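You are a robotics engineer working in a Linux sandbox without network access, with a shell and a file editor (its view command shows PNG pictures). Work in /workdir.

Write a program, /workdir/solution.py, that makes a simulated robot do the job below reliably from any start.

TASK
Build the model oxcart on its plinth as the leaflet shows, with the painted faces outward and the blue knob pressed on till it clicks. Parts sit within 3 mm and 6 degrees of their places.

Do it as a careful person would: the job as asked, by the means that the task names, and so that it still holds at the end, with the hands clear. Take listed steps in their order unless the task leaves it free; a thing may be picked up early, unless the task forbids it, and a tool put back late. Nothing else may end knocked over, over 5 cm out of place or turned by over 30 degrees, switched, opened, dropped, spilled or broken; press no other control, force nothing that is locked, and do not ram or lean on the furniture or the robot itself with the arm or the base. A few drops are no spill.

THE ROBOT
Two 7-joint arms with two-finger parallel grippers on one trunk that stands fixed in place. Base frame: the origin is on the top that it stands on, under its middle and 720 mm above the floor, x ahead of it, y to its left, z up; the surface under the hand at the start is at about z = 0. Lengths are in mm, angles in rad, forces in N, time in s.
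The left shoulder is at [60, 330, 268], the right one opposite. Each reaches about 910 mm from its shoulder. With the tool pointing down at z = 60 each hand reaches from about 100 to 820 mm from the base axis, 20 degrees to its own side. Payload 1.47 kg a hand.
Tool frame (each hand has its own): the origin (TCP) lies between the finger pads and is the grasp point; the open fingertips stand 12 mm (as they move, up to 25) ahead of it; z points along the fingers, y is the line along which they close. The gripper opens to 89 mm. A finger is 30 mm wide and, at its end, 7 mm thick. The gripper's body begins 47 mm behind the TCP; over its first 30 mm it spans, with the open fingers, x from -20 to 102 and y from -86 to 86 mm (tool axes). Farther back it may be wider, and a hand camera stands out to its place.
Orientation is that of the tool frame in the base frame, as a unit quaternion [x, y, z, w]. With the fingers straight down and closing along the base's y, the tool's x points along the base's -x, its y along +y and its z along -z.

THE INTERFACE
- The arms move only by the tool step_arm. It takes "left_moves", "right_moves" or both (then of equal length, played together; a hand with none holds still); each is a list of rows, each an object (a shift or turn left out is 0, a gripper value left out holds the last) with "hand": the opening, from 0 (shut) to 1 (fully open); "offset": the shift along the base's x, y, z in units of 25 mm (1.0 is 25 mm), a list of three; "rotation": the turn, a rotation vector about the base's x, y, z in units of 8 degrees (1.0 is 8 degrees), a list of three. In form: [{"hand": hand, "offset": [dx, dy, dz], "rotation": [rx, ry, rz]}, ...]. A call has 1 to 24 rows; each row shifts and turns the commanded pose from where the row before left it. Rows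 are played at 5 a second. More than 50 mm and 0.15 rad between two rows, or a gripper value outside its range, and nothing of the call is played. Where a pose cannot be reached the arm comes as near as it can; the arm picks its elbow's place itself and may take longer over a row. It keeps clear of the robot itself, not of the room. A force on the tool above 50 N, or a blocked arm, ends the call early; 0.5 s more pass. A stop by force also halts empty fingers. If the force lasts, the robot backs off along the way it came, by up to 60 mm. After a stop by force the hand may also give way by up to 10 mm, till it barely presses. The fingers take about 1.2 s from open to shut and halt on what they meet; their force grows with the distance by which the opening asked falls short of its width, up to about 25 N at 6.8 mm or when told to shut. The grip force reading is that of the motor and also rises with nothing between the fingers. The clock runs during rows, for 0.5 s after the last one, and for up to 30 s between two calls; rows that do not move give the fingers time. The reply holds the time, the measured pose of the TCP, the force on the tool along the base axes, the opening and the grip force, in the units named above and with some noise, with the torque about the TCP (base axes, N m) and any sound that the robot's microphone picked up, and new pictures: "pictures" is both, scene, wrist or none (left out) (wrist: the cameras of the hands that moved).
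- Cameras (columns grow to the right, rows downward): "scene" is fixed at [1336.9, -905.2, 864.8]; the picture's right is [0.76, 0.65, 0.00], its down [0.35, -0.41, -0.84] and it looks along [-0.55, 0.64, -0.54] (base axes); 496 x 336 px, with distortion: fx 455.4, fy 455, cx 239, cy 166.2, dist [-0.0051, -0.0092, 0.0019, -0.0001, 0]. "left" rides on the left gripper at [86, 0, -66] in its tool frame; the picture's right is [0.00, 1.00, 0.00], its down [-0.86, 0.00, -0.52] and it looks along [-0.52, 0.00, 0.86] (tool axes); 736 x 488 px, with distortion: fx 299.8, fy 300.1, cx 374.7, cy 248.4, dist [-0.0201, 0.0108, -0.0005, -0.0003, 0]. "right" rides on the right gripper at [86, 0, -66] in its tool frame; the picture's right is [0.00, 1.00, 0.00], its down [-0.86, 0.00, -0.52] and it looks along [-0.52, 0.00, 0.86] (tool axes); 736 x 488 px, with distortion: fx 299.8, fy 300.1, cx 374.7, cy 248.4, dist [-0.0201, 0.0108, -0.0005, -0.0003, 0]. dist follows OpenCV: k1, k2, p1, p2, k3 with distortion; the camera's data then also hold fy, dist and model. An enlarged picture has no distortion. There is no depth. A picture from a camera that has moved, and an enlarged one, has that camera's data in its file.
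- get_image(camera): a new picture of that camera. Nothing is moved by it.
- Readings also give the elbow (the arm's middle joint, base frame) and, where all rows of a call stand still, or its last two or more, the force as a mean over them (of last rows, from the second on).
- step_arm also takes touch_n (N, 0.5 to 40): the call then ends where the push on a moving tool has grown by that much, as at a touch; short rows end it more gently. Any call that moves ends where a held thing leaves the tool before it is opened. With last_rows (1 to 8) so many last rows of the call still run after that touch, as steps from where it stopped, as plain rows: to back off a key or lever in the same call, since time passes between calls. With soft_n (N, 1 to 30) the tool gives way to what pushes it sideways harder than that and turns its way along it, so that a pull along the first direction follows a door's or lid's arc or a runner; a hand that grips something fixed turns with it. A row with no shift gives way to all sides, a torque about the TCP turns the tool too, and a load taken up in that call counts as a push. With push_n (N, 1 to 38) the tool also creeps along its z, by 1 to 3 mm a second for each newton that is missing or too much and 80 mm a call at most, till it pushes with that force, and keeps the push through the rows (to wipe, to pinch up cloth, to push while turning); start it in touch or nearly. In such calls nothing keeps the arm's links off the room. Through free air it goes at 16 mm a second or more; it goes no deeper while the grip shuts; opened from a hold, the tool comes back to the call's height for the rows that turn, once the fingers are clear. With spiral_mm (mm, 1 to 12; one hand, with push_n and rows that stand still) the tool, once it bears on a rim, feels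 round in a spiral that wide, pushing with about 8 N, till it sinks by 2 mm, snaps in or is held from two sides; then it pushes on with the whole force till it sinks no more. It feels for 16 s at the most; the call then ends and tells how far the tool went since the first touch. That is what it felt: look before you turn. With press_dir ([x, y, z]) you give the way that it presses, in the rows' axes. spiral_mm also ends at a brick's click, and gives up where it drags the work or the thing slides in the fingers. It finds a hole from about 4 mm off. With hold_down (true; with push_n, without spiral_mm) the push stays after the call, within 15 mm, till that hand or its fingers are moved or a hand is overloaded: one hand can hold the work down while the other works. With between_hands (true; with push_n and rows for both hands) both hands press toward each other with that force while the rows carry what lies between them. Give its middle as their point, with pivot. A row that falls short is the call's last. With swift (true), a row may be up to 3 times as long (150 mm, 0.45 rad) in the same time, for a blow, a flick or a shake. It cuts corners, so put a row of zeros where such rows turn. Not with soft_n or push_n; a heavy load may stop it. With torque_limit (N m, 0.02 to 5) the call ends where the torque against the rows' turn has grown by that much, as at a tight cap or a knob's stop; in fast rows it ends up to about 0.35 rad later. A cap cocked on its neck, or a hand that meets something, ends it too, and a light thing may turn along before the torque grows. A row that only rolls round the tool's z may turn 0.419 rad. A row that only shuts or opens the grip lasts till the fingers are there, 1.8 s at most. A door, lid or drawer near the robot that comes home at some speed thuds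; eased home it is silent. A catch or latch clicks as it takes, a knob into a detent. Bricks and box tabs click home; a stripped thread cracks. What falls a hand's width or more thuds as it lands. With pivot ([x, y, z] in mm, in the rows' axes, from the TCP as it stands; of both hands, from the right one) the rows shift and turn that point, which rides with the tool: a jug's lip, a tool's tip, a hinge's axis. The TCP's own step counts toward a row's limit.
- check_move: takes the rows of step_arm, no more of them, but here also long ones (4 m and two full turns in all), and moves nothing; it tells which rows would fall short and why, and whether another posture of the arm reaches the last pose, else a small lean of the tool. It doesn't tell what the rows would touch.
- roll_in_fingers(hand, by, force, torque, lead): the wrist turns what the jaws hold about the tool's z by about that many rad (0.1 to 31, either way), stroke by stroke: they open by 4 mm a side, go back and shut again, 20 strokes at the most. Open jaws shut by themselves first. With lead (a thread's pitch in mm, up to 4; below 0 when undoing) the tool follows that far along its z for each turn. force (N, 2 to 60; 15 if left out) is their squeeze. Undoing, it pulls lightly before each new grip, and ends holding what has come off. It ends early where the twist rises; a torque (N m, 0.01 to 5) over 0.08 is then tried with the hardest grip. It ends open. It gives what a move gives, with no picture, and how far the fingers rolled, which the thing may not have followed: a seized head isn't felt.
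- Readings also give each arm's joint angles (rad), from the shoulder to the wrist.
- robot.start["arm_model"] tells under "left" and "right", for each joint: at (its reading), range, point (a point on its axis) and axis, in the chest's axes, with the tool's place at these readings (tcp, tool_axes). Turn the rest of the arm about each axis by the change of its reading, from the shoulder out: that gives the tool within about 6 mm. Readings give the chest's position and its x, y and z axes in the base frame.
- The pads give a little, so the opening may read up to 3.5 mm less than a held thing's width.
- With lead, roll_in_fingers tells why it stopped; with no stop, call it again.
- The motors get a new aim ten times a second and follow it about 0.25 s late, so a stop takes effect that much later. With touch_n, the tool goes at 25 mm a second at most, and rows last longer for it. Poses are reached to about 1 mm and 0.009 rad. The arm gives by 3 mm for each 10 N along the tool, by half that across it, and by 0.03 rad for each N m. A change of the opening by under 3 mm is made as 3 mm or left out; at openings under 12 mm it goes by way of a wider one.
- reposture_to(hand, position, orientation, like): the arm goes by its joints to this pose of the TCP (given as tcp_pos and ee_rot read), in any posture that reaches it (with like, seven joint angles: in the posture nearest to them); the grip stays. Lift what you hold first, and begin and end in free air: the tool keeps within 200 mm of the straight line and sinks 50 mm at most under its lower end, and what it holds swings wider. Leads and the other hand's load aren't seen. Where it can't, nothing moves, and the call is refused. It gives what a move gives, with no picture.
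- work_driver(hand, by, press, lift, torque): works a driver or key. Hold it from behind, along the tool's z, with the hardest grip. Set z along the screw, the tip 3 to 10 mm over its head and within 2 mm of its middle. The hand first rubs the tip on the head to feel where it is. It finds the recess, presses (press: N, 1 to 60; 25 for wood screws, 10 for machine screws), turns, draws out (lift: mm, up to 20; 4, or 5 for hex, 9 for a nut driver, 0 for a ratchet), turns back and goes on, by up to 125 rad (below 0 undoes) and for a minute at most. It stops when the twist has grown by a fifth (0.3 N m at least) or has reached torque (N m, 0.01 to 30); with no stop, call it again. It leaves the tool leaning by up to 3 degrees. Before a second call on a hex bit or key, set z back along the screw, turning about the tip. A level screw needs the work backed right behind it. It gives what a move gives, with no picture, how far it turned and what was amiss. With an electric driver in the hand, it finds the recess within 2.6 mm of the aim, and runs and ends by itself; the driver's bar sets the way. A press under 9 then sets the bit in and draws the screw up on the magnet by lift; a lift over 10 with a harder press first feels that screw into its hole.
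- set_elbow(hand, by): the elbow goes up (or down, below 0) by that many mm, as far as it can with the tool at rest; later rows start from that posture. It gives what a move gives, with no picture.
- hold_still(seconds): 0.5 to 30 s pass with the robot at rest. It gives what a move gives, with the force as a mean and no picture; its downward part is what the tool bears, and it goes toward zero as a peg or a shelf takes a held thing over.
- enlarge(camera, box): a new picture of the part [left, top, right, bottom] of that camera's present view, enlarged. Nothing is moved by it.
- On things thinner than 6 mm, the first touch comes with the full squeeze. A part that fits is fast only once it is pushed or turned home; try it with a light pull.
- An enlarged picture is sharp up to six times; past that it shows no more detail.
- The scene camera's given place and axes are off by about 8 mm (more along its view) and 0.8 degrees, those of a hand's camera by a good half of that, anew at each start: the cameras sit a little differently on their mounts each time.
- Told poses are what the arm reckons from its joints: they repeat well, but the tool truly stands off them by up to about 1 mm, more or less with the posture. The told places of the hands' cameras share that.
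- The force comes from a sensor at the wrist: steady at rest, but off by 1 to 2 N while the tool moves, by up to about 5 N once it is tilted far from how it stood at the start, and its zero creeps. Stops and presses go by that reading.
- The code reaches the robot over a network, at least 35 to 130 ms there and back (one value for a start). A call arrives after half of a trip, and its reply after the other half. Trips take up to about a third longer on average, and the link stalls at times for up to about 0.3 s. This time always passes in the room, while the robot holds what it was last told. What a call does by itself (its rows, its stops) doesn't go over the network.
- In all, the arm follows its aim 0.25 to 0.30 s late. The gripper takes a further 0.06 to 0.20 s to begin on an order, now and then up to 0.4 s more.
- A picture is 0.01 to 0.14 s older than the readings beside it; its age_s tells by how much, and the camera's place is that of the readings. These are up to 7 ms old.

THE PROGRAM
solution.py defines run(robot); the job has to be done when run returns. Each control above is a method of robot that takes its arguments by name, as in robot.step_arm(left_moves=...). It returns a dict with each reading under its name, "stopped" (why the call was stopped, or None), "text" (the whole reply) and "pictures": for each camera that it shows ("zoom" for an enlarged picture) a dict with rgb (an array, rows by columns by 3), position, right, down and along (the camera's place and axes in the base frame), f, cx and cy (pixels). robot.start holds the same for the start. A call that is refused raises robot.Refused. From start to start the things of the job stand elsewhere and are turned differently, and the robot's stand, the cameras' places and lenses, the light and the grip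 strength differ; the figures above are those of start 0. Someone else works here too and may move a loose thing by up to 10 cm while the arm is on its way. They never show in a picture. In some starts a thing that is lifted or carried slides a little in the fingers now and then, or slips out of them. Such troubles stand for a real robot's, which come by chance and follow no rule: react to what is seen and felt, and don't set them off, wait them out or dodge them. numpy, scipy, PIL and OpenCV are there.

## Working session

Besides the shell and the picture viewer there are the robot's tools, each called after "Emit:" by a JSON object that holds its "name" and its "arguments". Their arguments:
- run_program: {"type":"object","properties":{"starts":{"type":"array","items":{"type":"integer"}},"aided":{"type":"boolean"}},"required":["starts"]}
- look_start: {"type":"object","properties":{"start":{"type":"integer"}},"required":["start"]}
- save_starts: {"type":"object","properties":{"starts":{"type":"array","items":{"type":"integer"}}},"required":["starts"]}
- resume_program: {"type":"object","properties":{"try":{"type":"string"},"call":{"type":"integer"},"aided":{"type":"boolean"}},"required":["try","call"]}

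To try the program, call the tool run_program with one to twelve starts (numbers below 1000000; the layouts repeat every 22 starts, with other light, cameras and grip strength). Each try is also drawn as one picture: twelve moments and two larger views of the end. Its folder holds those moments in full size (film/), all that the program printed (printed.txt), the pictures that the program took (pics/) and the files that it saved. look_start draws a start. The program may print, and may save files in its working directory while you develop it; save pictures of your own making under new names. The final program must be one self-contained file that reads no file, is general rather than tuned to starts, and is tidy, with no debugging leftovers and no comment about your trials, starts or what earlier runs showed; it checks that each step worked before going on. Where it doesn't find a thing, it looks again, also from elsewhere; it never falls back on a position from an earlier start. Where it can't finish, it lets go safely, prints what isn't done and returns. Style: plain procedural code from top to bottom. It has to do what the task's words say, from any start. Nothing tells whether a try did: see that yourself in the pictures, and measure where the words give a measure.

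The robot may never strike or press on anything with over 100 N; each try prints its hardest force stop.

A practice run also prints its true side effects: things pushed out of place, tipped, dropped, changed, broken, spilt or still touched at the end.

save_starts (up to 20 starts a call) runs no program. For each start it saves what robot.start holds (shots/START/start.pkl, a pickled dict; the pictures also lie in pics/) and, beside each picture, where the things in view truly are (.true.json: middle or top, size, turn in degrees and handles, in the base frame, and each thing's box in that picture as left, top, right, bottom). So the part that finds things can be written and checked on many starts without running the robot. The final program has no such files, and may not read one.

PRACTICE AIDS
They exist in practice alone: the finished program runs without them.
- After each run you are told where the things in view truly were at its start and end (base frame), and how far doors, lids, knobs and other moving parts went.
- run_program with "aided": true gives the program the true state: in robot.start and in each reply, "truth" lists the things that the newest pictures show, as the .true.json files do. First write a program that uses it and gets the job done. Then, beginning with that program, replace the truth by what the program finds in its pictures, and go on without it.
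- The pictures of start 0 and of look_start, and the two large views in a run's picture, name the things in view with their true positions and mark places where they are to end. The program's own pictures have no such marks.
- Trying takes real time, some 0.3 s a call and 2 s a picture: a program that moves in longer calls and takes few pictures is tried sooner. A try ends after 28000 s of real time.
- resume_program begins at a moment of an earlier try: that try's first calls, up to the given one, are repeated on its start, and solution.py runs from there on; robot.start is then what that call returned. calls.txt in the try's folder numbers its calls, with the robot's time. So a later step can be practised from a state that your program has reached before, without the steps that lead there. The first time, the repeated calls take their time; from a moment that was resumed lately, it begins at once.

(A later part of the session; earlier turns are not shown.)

```bash
cd /workdir && ls -la . src dev runs shots | head -120 && cat src/a_geometry.py && cat dev/build.py
```

```text
.:
total 40
drwxr-xr-x  8 agent agent 4096 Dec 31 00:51 .
drwxr-xr-x 22 root  root  4096 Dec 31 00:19 ..
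drwxr-xr-x  2 agent agent 4096 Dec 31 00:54 dev
drwxr-xr-x  2 agent agent 4096 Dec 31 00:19 pics
drwxr-xr-x 16 agent agent 4096 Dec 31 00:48 runs
drwxr-xr-x 22 agent agent 4096 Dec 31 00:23 shots
-rw-r--r--  1 agent agent 5774 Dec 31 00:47 solution.py
drwxr-xr-x  2 agent agent 4096 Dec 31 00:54 src
drwxr-xr-x  3 agent agent 4096 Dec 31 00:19 start0

dev:
total 164
drwxr-xr-x 2 agent agent  4096 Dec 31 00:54 .
drwxr-xr-x 8 agent agent  4096 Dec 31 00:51 ..
-rw-r--r-- 1 agent agent  3418 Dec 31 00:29 ba.py
-rw-r--r-- 1 agent agent   141 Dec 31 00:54 build.py
-rw-r--r-- 1 agent agent   448 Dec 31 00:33 cal4.py
-rw-r--r-- 1 agent agent  1082 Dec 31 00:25 e1.py
-rw-r--r-- 1 agent agent  2012 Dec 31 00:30 e2.py
-rw-r--r-- 1 agent agent  1580 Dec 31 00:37 e3.py
-rw-r--r-- 1 agent agent   601 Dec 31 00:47 e4.py
-rw-r--r-- 1 agent agent  6621 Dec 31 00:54 fit2.py
-rw-r--r-- 1 agent agent  6317 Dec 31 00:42 fitdim.py
-rw-r--r-- 1 agent agent  3760 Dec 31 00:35 geo.py
-rw-r--r-- 1 agent agent   368 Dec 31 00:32 lm.py
-rw-r--r-- 1 agent agent   870 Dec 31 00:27 mont.py
-rw-r--r-- 1 agent agent  1986 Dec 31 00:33 ortho.py
-rw-r--r-- 1 agent agent  2198 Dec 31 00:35 parts0.py
-rw-r--r-- 1 agent agent  4844 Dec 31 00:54 parts1.py
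-rw-r--r-- 1 agent agent 11668 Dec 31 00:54 sol.py
-rw-r--r-- 1 agent agent  6040 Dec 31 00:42 st004.pkl
-rw-r--r-- 1 agent agent  5443 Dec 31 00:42 st005.pkl
-rw-r--r-- 1 agent agent 15806 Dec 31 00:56 st2.pkl
-rw-r--r-- 1 agent agent   351 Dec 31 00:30 t1.py
-rw-r--r-- 1 agent agent   847 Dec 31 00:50 t2.py
-rw-r--r-- 1 agent agent   571 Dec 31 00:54 t3.py
-rw-r--r-- 1 agent agent   639 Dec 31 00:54 t4.py
-rw-r--r-- 1 agent agent   443 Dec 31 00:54 t5.py
-rw-r--r-- 1 agent agent   312 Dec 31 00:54 t6.py
-rw-r--r-- 1 agent agent   789 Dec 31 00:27 truth.py
-rw-r--r-- 1 agent agent  5173 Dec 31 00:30 xlib.py

runs:
total 64
drwxr-xr-x 16 agent agent 4096 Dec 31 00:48 .
drwxr-xr-x  8 agent agent 4096 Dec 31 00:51 ..
drwxr-xr-x  4 agent agent 4096 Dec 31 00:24 002_start8
drwxr-xr-x  4 agent agent 4096 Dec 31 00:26 003_start0
drwxr-xr-x  4 agent agent 4096 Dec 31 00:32 004_start0
drwxr-xr-x  4 agent agent 4096 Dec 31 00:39 005_start9
drwxr-xr-x  4 agent agent 4096 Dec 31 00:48 006_start0
drwxr-xr-x  4 agent agent 4096 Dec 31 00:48 006_start1
drwxr-xr-x  4 agent agent 4096 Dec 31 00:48 006_start13
drwxr-xr-x  4 agent agent 4096 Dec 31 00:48 006_start14
drwxr-xr-x  4 agent agent 4096 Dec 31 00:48 006_start19
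drwxr-xr-x  4 agent agent 4096 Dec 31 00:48 006_start2
drwxr-xr-x  4 agent agent 4096 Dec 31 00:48 006_start3
drwxr-xr-x  4 agent agent 4096 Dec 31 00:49 006_start4
drwxr-xr-x  4 agent agent 4096 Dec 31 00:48 006_start7
drwxr-xr-x  4 agent agent 4096 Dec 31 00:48 006_start9

shots:
total 88
drwxr-xr-x 22 agent agent 4096 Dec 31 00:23 .
drwxr-xr-x  8 agent agent 4096 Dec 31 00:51 ..
drwxr-xr-x  3 agent agent 4096 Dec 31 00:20 0
drwxr-xr-x  3 agent agent 4096 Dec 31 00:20 1
drwxr-xr-x  3 agent agent 4096 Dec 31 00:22 10
drwxr-xr-x  3 agent agent 4096 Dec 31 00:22 11
drwxr-xr-x  3 agent agent 4096 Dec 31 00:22 12
drwxr-xr-x  3 agent agent 4096 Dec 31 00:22 13
drwxr-xr-x  3 agent agent 4096 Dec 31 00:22 14
drwxr-xr-x  3 agent agent 4096 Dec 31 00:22 15
drwxr-xr-x  3 agent agent 4096 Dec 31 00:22 16
drwxr-xr-x  3 agent agent 4096 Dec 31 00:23 17
drwxr-xr-x  3 agent agent 4096 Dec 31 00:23 18
drwxr-xr-x  3 agent agent 4096 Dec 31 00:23 19
drwxr-xr-x  3 agent agent 4096 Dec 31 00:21 2
drwxr-xr-x  3 agent agent 4096 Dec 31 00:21 3
drwxr-xr-x  3 agent agent 4096 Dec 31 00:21 4
drwxr-xr-x  3 agent agent 4096 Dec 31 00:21 5
drwxr-xr-x  3 agent agent 4096 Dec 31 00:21 6
drwxr-xr-x  3 agent agent 4096 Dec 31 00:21 7
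drwxr-xr-x  3 agent agent 4096 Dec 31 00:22 8
drwxr-xr-x  3 agent agent 4096 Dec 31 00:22 9

src:
total 24
drwxr-xr-x 2 agent agent 4096 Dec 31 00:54 .
drwxr-xr-x 8 agent agent 4096 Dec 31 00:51 ..
-rw-r--r-- 1 agent agent 6354 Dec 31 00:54 a_geometry.py
-rw-r--r-- 1 agent agent 5314 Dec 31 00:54 c_vision.py
"""Builds the model oxcart on its plinth, in the order of the leaflet.

Lengths are in mm and poses are 4 x 4 matrices in the base frame. Every part is described by a few
convex solids. The same description serves to find the part in the hand cameras' pictures, to
measure how it lies in the fingers, and to keep the hands clear of it.
"""
import functools
import itertools

import cv2
import numpy as np
from scipy.spatial import ConvexHull
from scipy.spatial.transform import Rotation

X, Y, Z = np.eye(3)
HANDS = ("left", "right")
STATE = {}


# ---------------------------------------------------------------- poses

def shift(x=0.0, y=0.0, z=0.0):
    pose = np.eye(4)
    pose[:3, 3] = x, y, z
    return pose


def twist(step):
    """The pose of a shift (first three numbers) and a rotation vector (last three)."""
    pose = shift(*step[:3])
    pose[:3, :3] = cv2.Rodrigues(np.array(step[3:], float))[0]
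    return pose


def untwist(pose):
    return np.r_[pose[:3, 3], Rotation.from_matrix(pose[:3, :3]).as_rotvec()]


def turn(axis, degrees):
    return twist(np.r_[0, 0, 0, axis * np.radians(degrees)])


def inverse(pose):
    back = np.eye(4)
    back[:3, :3] = pose[:3, :3].T
    back[:3, 3] = -pose[:3, 3] @ pose[:3, :3]
    return back


def carry(pose, points):
    return points @ pose[:3, :3].T + pose[:3, 3]


def unit(vectors):
    return vectors / np.maximum(np.linalg.norm(vectors, axis=-1, keepdims=True), 1e-9)


def dot(a, b):
    return (a * b).sum(-1)


# ---------------------------------------------------------------- solids

def box(xs, ys, zs, paint, bevel=0.0):
    """A box between the given bounds; a single number stands for minus to plus that number."""
    spans = [span if np.ndim(span) else (-span, span) for span in (xs, ys, zs)]
    return dict(corners=np.array(list(itertools.product(*spans)), float), paint=paint, bevel=bevel)


def lathe(axis, at, profile, paint, sides=20):
    """A round solid about the x, y or z axis (0, 1, 2) with a profile of (height, radius) pairs."""
    angles = np.arange(sides) * 2 * np.pi / sides
    ring = np.c_[np.cos(angles), np.sin(angles)] * (1 + (np.pi / sides) ** 2 / 3)
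    corners = np.concatenate([np.c_[radius * ring, np.full(sides, height)] for height, radius in profile])
    return dict(corners=np.roll(corners, axis + 1, axis=1) + at, paint=paint, bevel=0.0)


def prism(half, outline, paint):
    """A solid that is 2 * half thick along x, with an outline of (y, z) pairs."""
    return dict(corners=np.array([(x, y, z) for y, z in outline for x in (-half, half)], float), paint=paint, bevel=0.0)


def peg(x, y, foot, tip, radius, chamfer):
    shoulder = tip - chamfer * np.sign(tip - foot)
    return lathe(2, (x, y, 0), [(foot, radius), (shoulder, radius), (tip, radius - chamfer)], "wood")


def disc(axis, at, radius, paint="hole", sides=16):
    """A round mark on a face, such as the mouth of a hole."""
    return dict(lathe(axis, at, [(-0.05, radius), (0.05, radius)], paint, sides), flat=True)


def hull_edges(hull, spacing):
    """Points along the edges of one solid, with the edge's direction and the two faces beside it."""
    rows = []
    for face, neighbours in enumerate(hull.neighbors):
        for slot, other in enumerate(neighbours):
            first, second = hull.equations[[face, other], :3]
            start, end = hull.points[np.delete(hull.simplices[face], slot)]
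            length = np.linalg.norm(end - start)
            if other < face or first @ second > 0.9999 or length < 0.3:
                continue
            count = int(np.ceil(length / spacing - 0.2)) or 1
            for share in (np.arange(count) + 0.5) / count:
                rows.append(np.r_[start + share * (end - start), (end - start) / length, first, second])
    return np.array(rows)


def hull_skin(hull, spacing):
    """Points spread evenly over the faces of one solid, with their normals."""
    triangles = hull.points[hull.simplices]
    areas = np.linalg.norm(np.cross(triangles[:, 1] - triangles[:, 0], triangles[:, 2] - triangles[:, 0]), axis=1) / 2
    count = int(areas.sum() / spacing ** 2) + 1
    faces = np.searchsorted(np.cumsum(areas), (np.arange(count) + 0.5) / count * areas.sum())
    shares = np.random.default_rng(0).dirichlet(np.ones(3), count)
    return np.c_[np.einsum("ij,ijk->ik", shares, triangles[faces]), hull.equations[faces, :3]]


def depth_inside(shape, points):
    """How far each point lies outside the shape (a lower bound); below zero inside it."""
    gaps = points @ shape["planes"][:, :3].T + shape["planes"][:, 3]
    return np.maximum.reduceat(gaps, shape["first_plane"], axis=1).min(1)


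def make_shape(solids, spacing=3.0):
    """Everything that the program needs to know of a rigid thing made of these solids."""
    planes, edges, skin = [], [], []
    for solid in solids:
        hull = ConvexHull(solid["corners"])
        paint, flat = PAINT_NAMES.index(solid["paint"]), solid.get("flat", False)
        if not flat:
            planes.append(hull.equations[np.unique(hull.equations.round(3), axis=0, return_index=True)[1]])
        rows = hull_edges(hull, spacing)
        edges.append(np.c_[rows, np.tile([solid["bevel"], paint, flat], (len(rows), 1))])
        rows = hull_skin(hull, spacing * 1.3)
        skin.append(np.c_[rows, np.full(len(rows), paint)])
    edges, skin = np.concatenate(edges), np.concatenate(skin)
    corners = np.concatenate([solid["corners"] for solid in solids])
    centre = (corners.min(0) + corners.max(0)) / 2
    shape = dict(planes=np.concatenate(planes), first_plane=np.cumsum([0] + [len(p) for p in planes[:-1]]),
                 corners=corners, centre=centre, radius=np.linalg.norm(corners - centre, axis=1).max())
    buried = [depth_inside(shape, edges[:, :3] + 0.4 * edges[:, a:a + 3] + lean * edges[:, b:b + 3]) < 0
              for a, b, lean in ((6, 9, -0.3), (9, 6, -0.3), (6, 9, 0.4))]
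    seam = (buried[0] | buried[1]) & ~buried[2] & (edges[:, 14] == 0) & (dot(edges[:, 6:9], edges[:, 9:12]) < 0.5)
    shape["edges"] = edges[~seam]
    shape["skin"] = skin[depth_inside(shape, skin[:, :3] + 0.3 * skin[:, 3:6]) > 0]
    shape["cloud"] = np.concatenate([corners, edges[:, :3], shape["skin"][:, :3]])
    return shape


PAINT_NAMES = ["any", "hole", "red", "blue", "yellow", "green", "wood", "brass", "black", "dark", "jute", "tray", "paper"]
import glob,sys
src=''.join(open(f).read() for f in sorted(glob.glob('/workdir/src/[a-z]_*.py')))
open('/workdir/dev/sol.py','w').write(src)
```

```bash
cd /workdir && cat src/c_vision.py && cat dev/parts1.py
```

```text
# ---------------------------------------------------------------- pictures

def make_view(hand, picture, tool, width):
    """A picture without distortion, with the camera's told pose and that of its hand."""
    lens = np.array([[picture["f"], 0, picture["cx"] - 0.5], [0, picture.get("fy", picture["f"]), picture["cy"] - 0.5], [0, 0, 1]])
    rgb = cv2.undistort(picture["rgb"], lens, np.array(picture["dist"])) if "dist" in picture else picture["rgb"]
    told = shift(*picture["position"])
    told[:3, :3] = Rotation.from_matrix(np.c_[picture["right"], picture["down"], picture["along"]]).as_matrix()
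    return dict(hand=hand, rgb=cv2.GaussianBlur(rgb.astype(np.float32), (0, 0), 0.7), lens=lens, told=told,
                tool=tool, width=width, offset=np.zeros(6))


def camera_pose(view):
    return twist_about(view["offset"], view["tool"]) @ view["told"] @ twist(STATE["mount"][view["hand"]])


def twist_about(step, frame):
    return frame @ twist(step) @ inverse(frame)


def project(view, to_camera, points):
    """Pixels of points, given the pose of their frame in the camera's frame."""
    rays = points @ (view["lens"] @ to_camera[:3, :3]).T + view["lens"] @ to_camera[:3, 3]
    return rays[..., :2] / np.maximum(rays[..., 2:], 1.0)


def in_picture(view, pixels, margin=3):
    rows, columns = view["rgb"].shape[:2]
    return (pixels > margin).all(-1) & (pixels[..., 0] < columns - margin) & (pixels[..., 1] < rows - margin)


def sample(image, pixels):
    pixels = pixels.astype(np.float32)
    return cv2.remap(image, pixels, None, cv2.INTER_LINEAR, borderMode=cv2.BORDER_REPLICATE)


def hidden(points, eye, blockers):
    """Which points cannot be seen from the eye for these (shape, pose) pairs."""
    covered = np.zeros(len(points), bool)
    lengths = np.linalg.norm(eye - points, axis=1)
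    rays = (eye - points) / lengths[:, None]
    for shape, pose in blockers:
        to_centre = carry(pose, shape["centre"]) - points
        nearest = np.clip(dot(to_centre, rays), 0, lengths)[:, None] * rays
        near = np.flatnonzero(~covered & (np.linalg.norm(to_centre - nearest, axis=1) < shape["radius"]))
        if len(near):
            normals = pose[:3, :3] @ shape["planes"][:, :3].T
            gaps = (points[near] - pose[:3, 3]) @ normals + shape["planes"][:, 3] + 0.15
            rates = rays[near] @ normals
            crossings = -gaps / np.where(np.abs(rates) < 1e-9, 1e-9, rates)
            enter = np.maximum.reduceat(np.where(rates < -1e-9, crossings, 0.3), shape["first_plane"], axis=1)
            leave = np.minimum.reduceat(np.where(rates >= -1e-9, crossings, 1e9), shape["first_plane"], axis=1)
            covered[near] = (np.maximum(enter, 0.3) < np.minimum(leave, lengths[near, None])).any(1)
    return covered


def outline(shape, pose, view, blockers):
    """The points of a shape's edges that a view shows, and for each the direction across the edge."""
    to_camera = inverse(camera_pose(view)) @ pose
    eye = inverse(to_camera)[:3, 3]
    edges = shape["edges"]
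    sight = unit(eye - edges[:, :3])
    first, second = dot(sight, edges[:, 6:9]), dot(sight, edges[:, 9:12])
    rim = (first > 0) != (second > 0)
    crease = (np.minimum(first, second) > 0.15) & (dot(edges[:, 6:9], edges[:, 9:12]) < 0.75) & (edges[:, 14] == 0)
    keep = (rim | crease) & (edges[:, 13] > 0)
    edges, rim, sight = edges[keep], rim[keep], sight[keep]
    middle = unit(edges[:, 6:9] + edges[:, 9:12])
    across = unit(np.cross(edges[:, 3:6], sight))
    across *= np.where(dot(across, middle) < 0, -1, 1)[:, None]
    rounding = np.where(rim[:, None], across, middle) - middle / np.maximum(dot(middle, edges[:, 6:9]), 0.3)[:, None]
    points = edges[:, :3] + edges[:, 12:13] * rounding
    keep = np.flatnonzero(in_picture(view, project(view, to_camera, points)))
    keep = keep[~hidden(carry(pose, edges[keep, :3]), carry(pose, eye), [(shape, pose)] + blockers)]
    return dict(points=points[keep], across=across[keep], along=edges[keep, 3:6], rim=rim[keep],
                paint=edges[keep, 13].astype(int), pixel=np.linalg.norm(eye - points[keep], axis=1) / view["lens"][0, 0])


def find_edges(view, to_camera, line, reach):
    """For each outline point: how far off (mm) the nearest clear edge of the picture lies, and how clear it is."""
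    half = int(np.clip(2 * reach / np.median(line["pixel"]), 4, 60))
    steps = np.arange(-half - 2, half + 3) / 2
    probes = line["points"][:, None] + (line["pixel"][:, None] * steps)[..., None] * line["across"][:, None]
    aside = (1.2 * line["pixel"][:, None] * line["along"])[:, None]
    colours = sum(sample(view["rgb"], project(view, to_camera, probes + k * aside)) for k in (-1, 0, 1)) / 3
    slope = np.linalg.norm(colours[:, 2:] - colours[:, :-2], axis=2) / (colours[:, 1:-1].mean(2) + 40)
    before, here, after = slope[:, :-2], slope[:, 1:-1], slope[:, 2:]
    merit = np.where((here > before) & (here >= after), np.minimum(here, 0.15), 0) * np.exp(-6 * (steps[2:-2] / half) ** 2)
    best = np.arange(len(merit)), merit.argmax(1)
    finer = (before - after)[best] / np.minimum((before + after - 2 * here)[best], -1e-6) / 4
    clarity = np.clip((here[best] - 0.025) / 0.08, 0, 1) * (merit[best] > 0)
    return (steps[2:-2][best[1]] + np.clip(finer, -0.5, 0.5)) * line["pixel"], clarity
from sol import *
D=dict(
 plinth=dict(L=130,W=100,h=14,b=1.5,bx=-50,bl=10.5,bw=25.5,bz=61,py=16,pr=4,pz=73,pc=1.6,qx=82.3,ql=8,qw=12,qz=66,qb=1.5),
 chassis=dict(a=11,b=54,z=11,ar=8,ae=99,ac=2,hy=16,hr=4.2,py=30,pr=4,pz=20.6,pc=1.6,ly=87,lr=2.6,tw=8,t0=-4.5,t1=10.6,te=188,tb=1.5,kx=176.2,kr=4,kz=36.5,kc=1.6),
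 wheel=dict(R=55.3,t=5.75,fr=54,ir=14,ih=11.5,orr=14,oh=12.5,br=8.4),
 pin=dict(r=2.4,s=19.5,c0=2,R=6.5,c1=3.2,H=40.7,rt=4,rb=5),
 floor=dict(L=75.2,W=52.1,h=10,hx=62,hy=44.5,hr=3.8,my=30,mr=4.2),
 side=dict(L=52,t=3.6,h=51,pe=72,pw=5,ph=57,rd=10.5,r0=58.4,r1=65.7,rh=56.5,gx=62,gr=3.6,gz=69,gc=1,bz=-9.5,b=1.3,rb=1.2),
 gate=dict(L=39,t=3,h=56.6,b=1.2),
 bar=dict(L=54,W=8,h=11.7,hy=44.5,hr=4),
 knob=dict(r=9.1,h=15.3,H=21,rt=4),
 yoke=dict(t=8,n=8.8,nz=7.7,cz=21.5,c=16,y1=24,y2=27.5,z2=8,y3=40,z3=12,y4=52,z4=8,y5=56,y6=65.7,y7=67,z7=24.5,y8=58,z8=20.3,z9=24,hr=4.2),
 sack=dict(r0=19,z1=5,r1=23.5,z2=44,r2=23.5,z3=53,r3=19,z4=61,r4=10,rr=11,rz=62,H=74,rt=14.5,rn=9.5),
 fingers=dict(px=15,pt=1.5,bx=16,t=12,b=7,k=13,kz=13,kx=16,h=44.45,p=2),
 ltray=dict(x0=-86,x1=235,y0=-62,y1=215,h=8,b=1.5,rx=-80,rz=30,railx=46,raily=45,sx=3,sy=105.3,sy2=155,sr=9,sz=20.7,gx=-32,gx2=68,gy=203,gl=22,gw=9,gh=20),
 rtray=dict(x0=-40,x1=260,y0=-118,y1=118,h=8,b=1.5,rx=-34,rz=30,wx=111,wy=85,wl=32,ww=14,wh=24,sx=235,sy=70,sr=9,sz=28,tx=150,tl=5,tw=16,tz=22),
 leaflet=dict(W=210,H=300,t=1.5),
)
def plinth(L,W,h,b,bx,bl,bw,bz,py,pr,pz,pc,qx,ql,qw,qz,qb):
    return [box(L,W,(0,h),'dark',b),box((bx-bl,bx+bl),bw,(h,bz),'dark',qb),box((qx-ql,qx+ql),qw,(h,qz),'dark',qb)]+[peg(bx,s*py,bz,pz,pr,pc) for s in (1,-1)]
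def chassis(a,b,z,ar,ae,ac,hy,hr,py,pr,pz,pc,ly,lr,tw,t0,t1,te,tb,kx,kr,kz,kc):
    o=[box(a,b,z,'red'),box((a,te),tw,(t0,t1),'red',tb),peg(kx,0,t1,kz,kr,kc)]
    for s in (1,-1): o+=[lathe(1,(0,0,0),[(s*b,ar),(s*(ae-ac),ar),(s*ae,ar-ac)],'wood'),disc(2,(0,s*hy,z),hr),peg(0,s*py,z,pz,pr,pc),disc(2,(0,s*ly,ar-.2),lr)]
    return o
def wheel(R,t,fr,ir,ih,orr,oh,br):
    return [lathe(1,(0,0,0),[(-t,R),(t,R)],'black',64),disc(1,(0,-t,0),fr,'red',64),lathe(1,(0,0,0),[(-ih,ir),(-t,ir)],'red'),lathe(1,(0,0,0),[(t,orr),(oh,orr)],'yellow'),disc(1,(0,oh,0),br),disc(1,(0,-ih,0),br)]
def pin(r,s,c0,R,c1,H,rt,rb):
    return [lathe(2,(0,0,0),[(0,r),(s,r)],'brass',16),lathe(2,(0,0,0),[(s,rb),(s+c0,R),(H-c1,R),(H,rt)],'brass')]
def floor(L,W,h,hx,hy,hr,my,mr):
    return [box(L,W,(0,h),'wood')]+[disc(2,(a*hx,b*hy,h),hr) for a in (1,-1) for b in (1,-1)]+[disc(2,(0,b*my,h),mr) for b in (1,-1)]
def side(L,t,h,pe,pw,ph,rd,r0,r1,rh,gx,gr,gz,gc,bz,b,rb):
    o=[box(L,t,(0,h),'red',b)]
    for s in (1,-1): o+=[box((s*L,s*pe),pw,(0,ph),'blue',b),box((s*L,s*r0),(-rd,-pw),(0,rh),'blue',rb),box((s*r1,s*pe),(-rd,-pw),(0,rh),'blue',rb),peg(s*gx,0,ph,gz,gr,gc)]
    return o
def gate(L,t,h,b): return [box(L,t,(0,h),'red',b)]
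def bar(L,W,h,hy,hr): return [box(W,L,(0,h),'yellow')]+[disc(2,(0,b*hy,h),hr) for b in (1,-1)]
def knob(r,h,H,rt): return [lathe(2,(0,0,0),[(0,r),(h,r),(H,rt)],'blue')]
def yoke(t,n,nz,cz,c,y1,y2,z2,y3,z3,y4,z4,y5,y6,y7,z7,y8,z8,z9,hr):
    o=[box(t,c,(nz,cz),'green'),disc(2,(0,0,cz),hr)]
    for s in (1,-1):
        for pl in ([(n,0),(y1,0),(y2,z2),(n,nz)],[(c,nz),(y2,z2),(y3,z3),(y3,z9),(c,cz)],[(y3,z3),(y4,z4),(y8,z8),(y3,z9)],[(y4,z4),(y5,0),(y6,0),(y7,z7),(y8,z8)]):
            o.append(prism(t,[(s*y,z) for y,z in pl],'green'))
    return o
def sack(r0,z1,r1,z2,r2,z3,r3,z4,r4,rr,rz,H,rt,rn):
    return [lathe(2,(0,0,0),[(0,r0),(z1,r1),(z2,r2),(z3,r3),(z4,r4)],'jute',24),lathe(2,(0,0,0),[(rz-1.2,rr),(rz+1.2,rr)],'green'),lathe(2,(0,0,0),[(rz+1.2,rn),(H,rt)],'jute')]
def fingers(px,pt,bx,t,b,k,kz,kx,h,p):
    o=[]
    for s in (1,-1):
        o+=[box(px,(s*h,s*(h+p)),(t-38.5,t-pt),'black'),box(bx,(s*(h+p),s*(h+b)),(t-41,t),'black'),box(kx,(s*(h+b),s*(h+k)),(t-41,t-kz),'black')]
        o+=[prism(18,[(s*(h+y),t+z) for y,z in ((2,-46),(6,-40),(15,-39),(34,-60),(26,-71),(0,-62))],'any')]
    return o+[box(24,54,(-80,-45),'any')]
def ltray(x0,x1,y0,y1,h,b,rx,rz,railx,raily,sx,sy,sy2,sr,sz,gx,gx2,gy,gl,gw,gh):
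    o=[box((x0,x1),(y0,y1),(0,h),'tray',b),box((x0,rx),(y0,y1),(h,rz),'tray',b)]
    o+=[box((s*railx-4,s*railx+4),raily,(h,16),'wood',1) for s in (1,-1)]
    o+=[lathe(2,(sx+s*62,y,0),[(h,sr),(sz,sr)],'wood') for s in (1,-1) for y in (sy,sy2)]
    o+=[box((x-gl,x+gl),(gy+s*3.5,gy+s*gw),(h,gh),'wood',1) for x in (gx,gx2) for s in (1,-1)]
    return o
def rtray(x0,x1,y0,y1,h,b,rx,rz,wx,wy,wl,ww,wh,sx,sy,sr,sz,tx,tl,tw,tz):
    o=[box((x0,x1),(y0,y1),(0,h),'tray',b),box((x0,rx),(y0,y1),(h,rz),'tray',b),box((tx-tl,tx+tl),tw,(h,tz),'wood',1)]
    o+=[box((wx-wl,wx+wl),(a*wy+s*6.5,a*wy+s*ww),(h,wh),'wood',1) for a in (1,-1) for s in (1,-1)]
    o+=[lathe(2,(sx,s*sy,0),[(h,sr),(sz,sr)],'wood') for s in (1,-1)]
    return o
def leaflet(W,H,t): return [box((-2*t,0),W,(0,H),'paper')]
```

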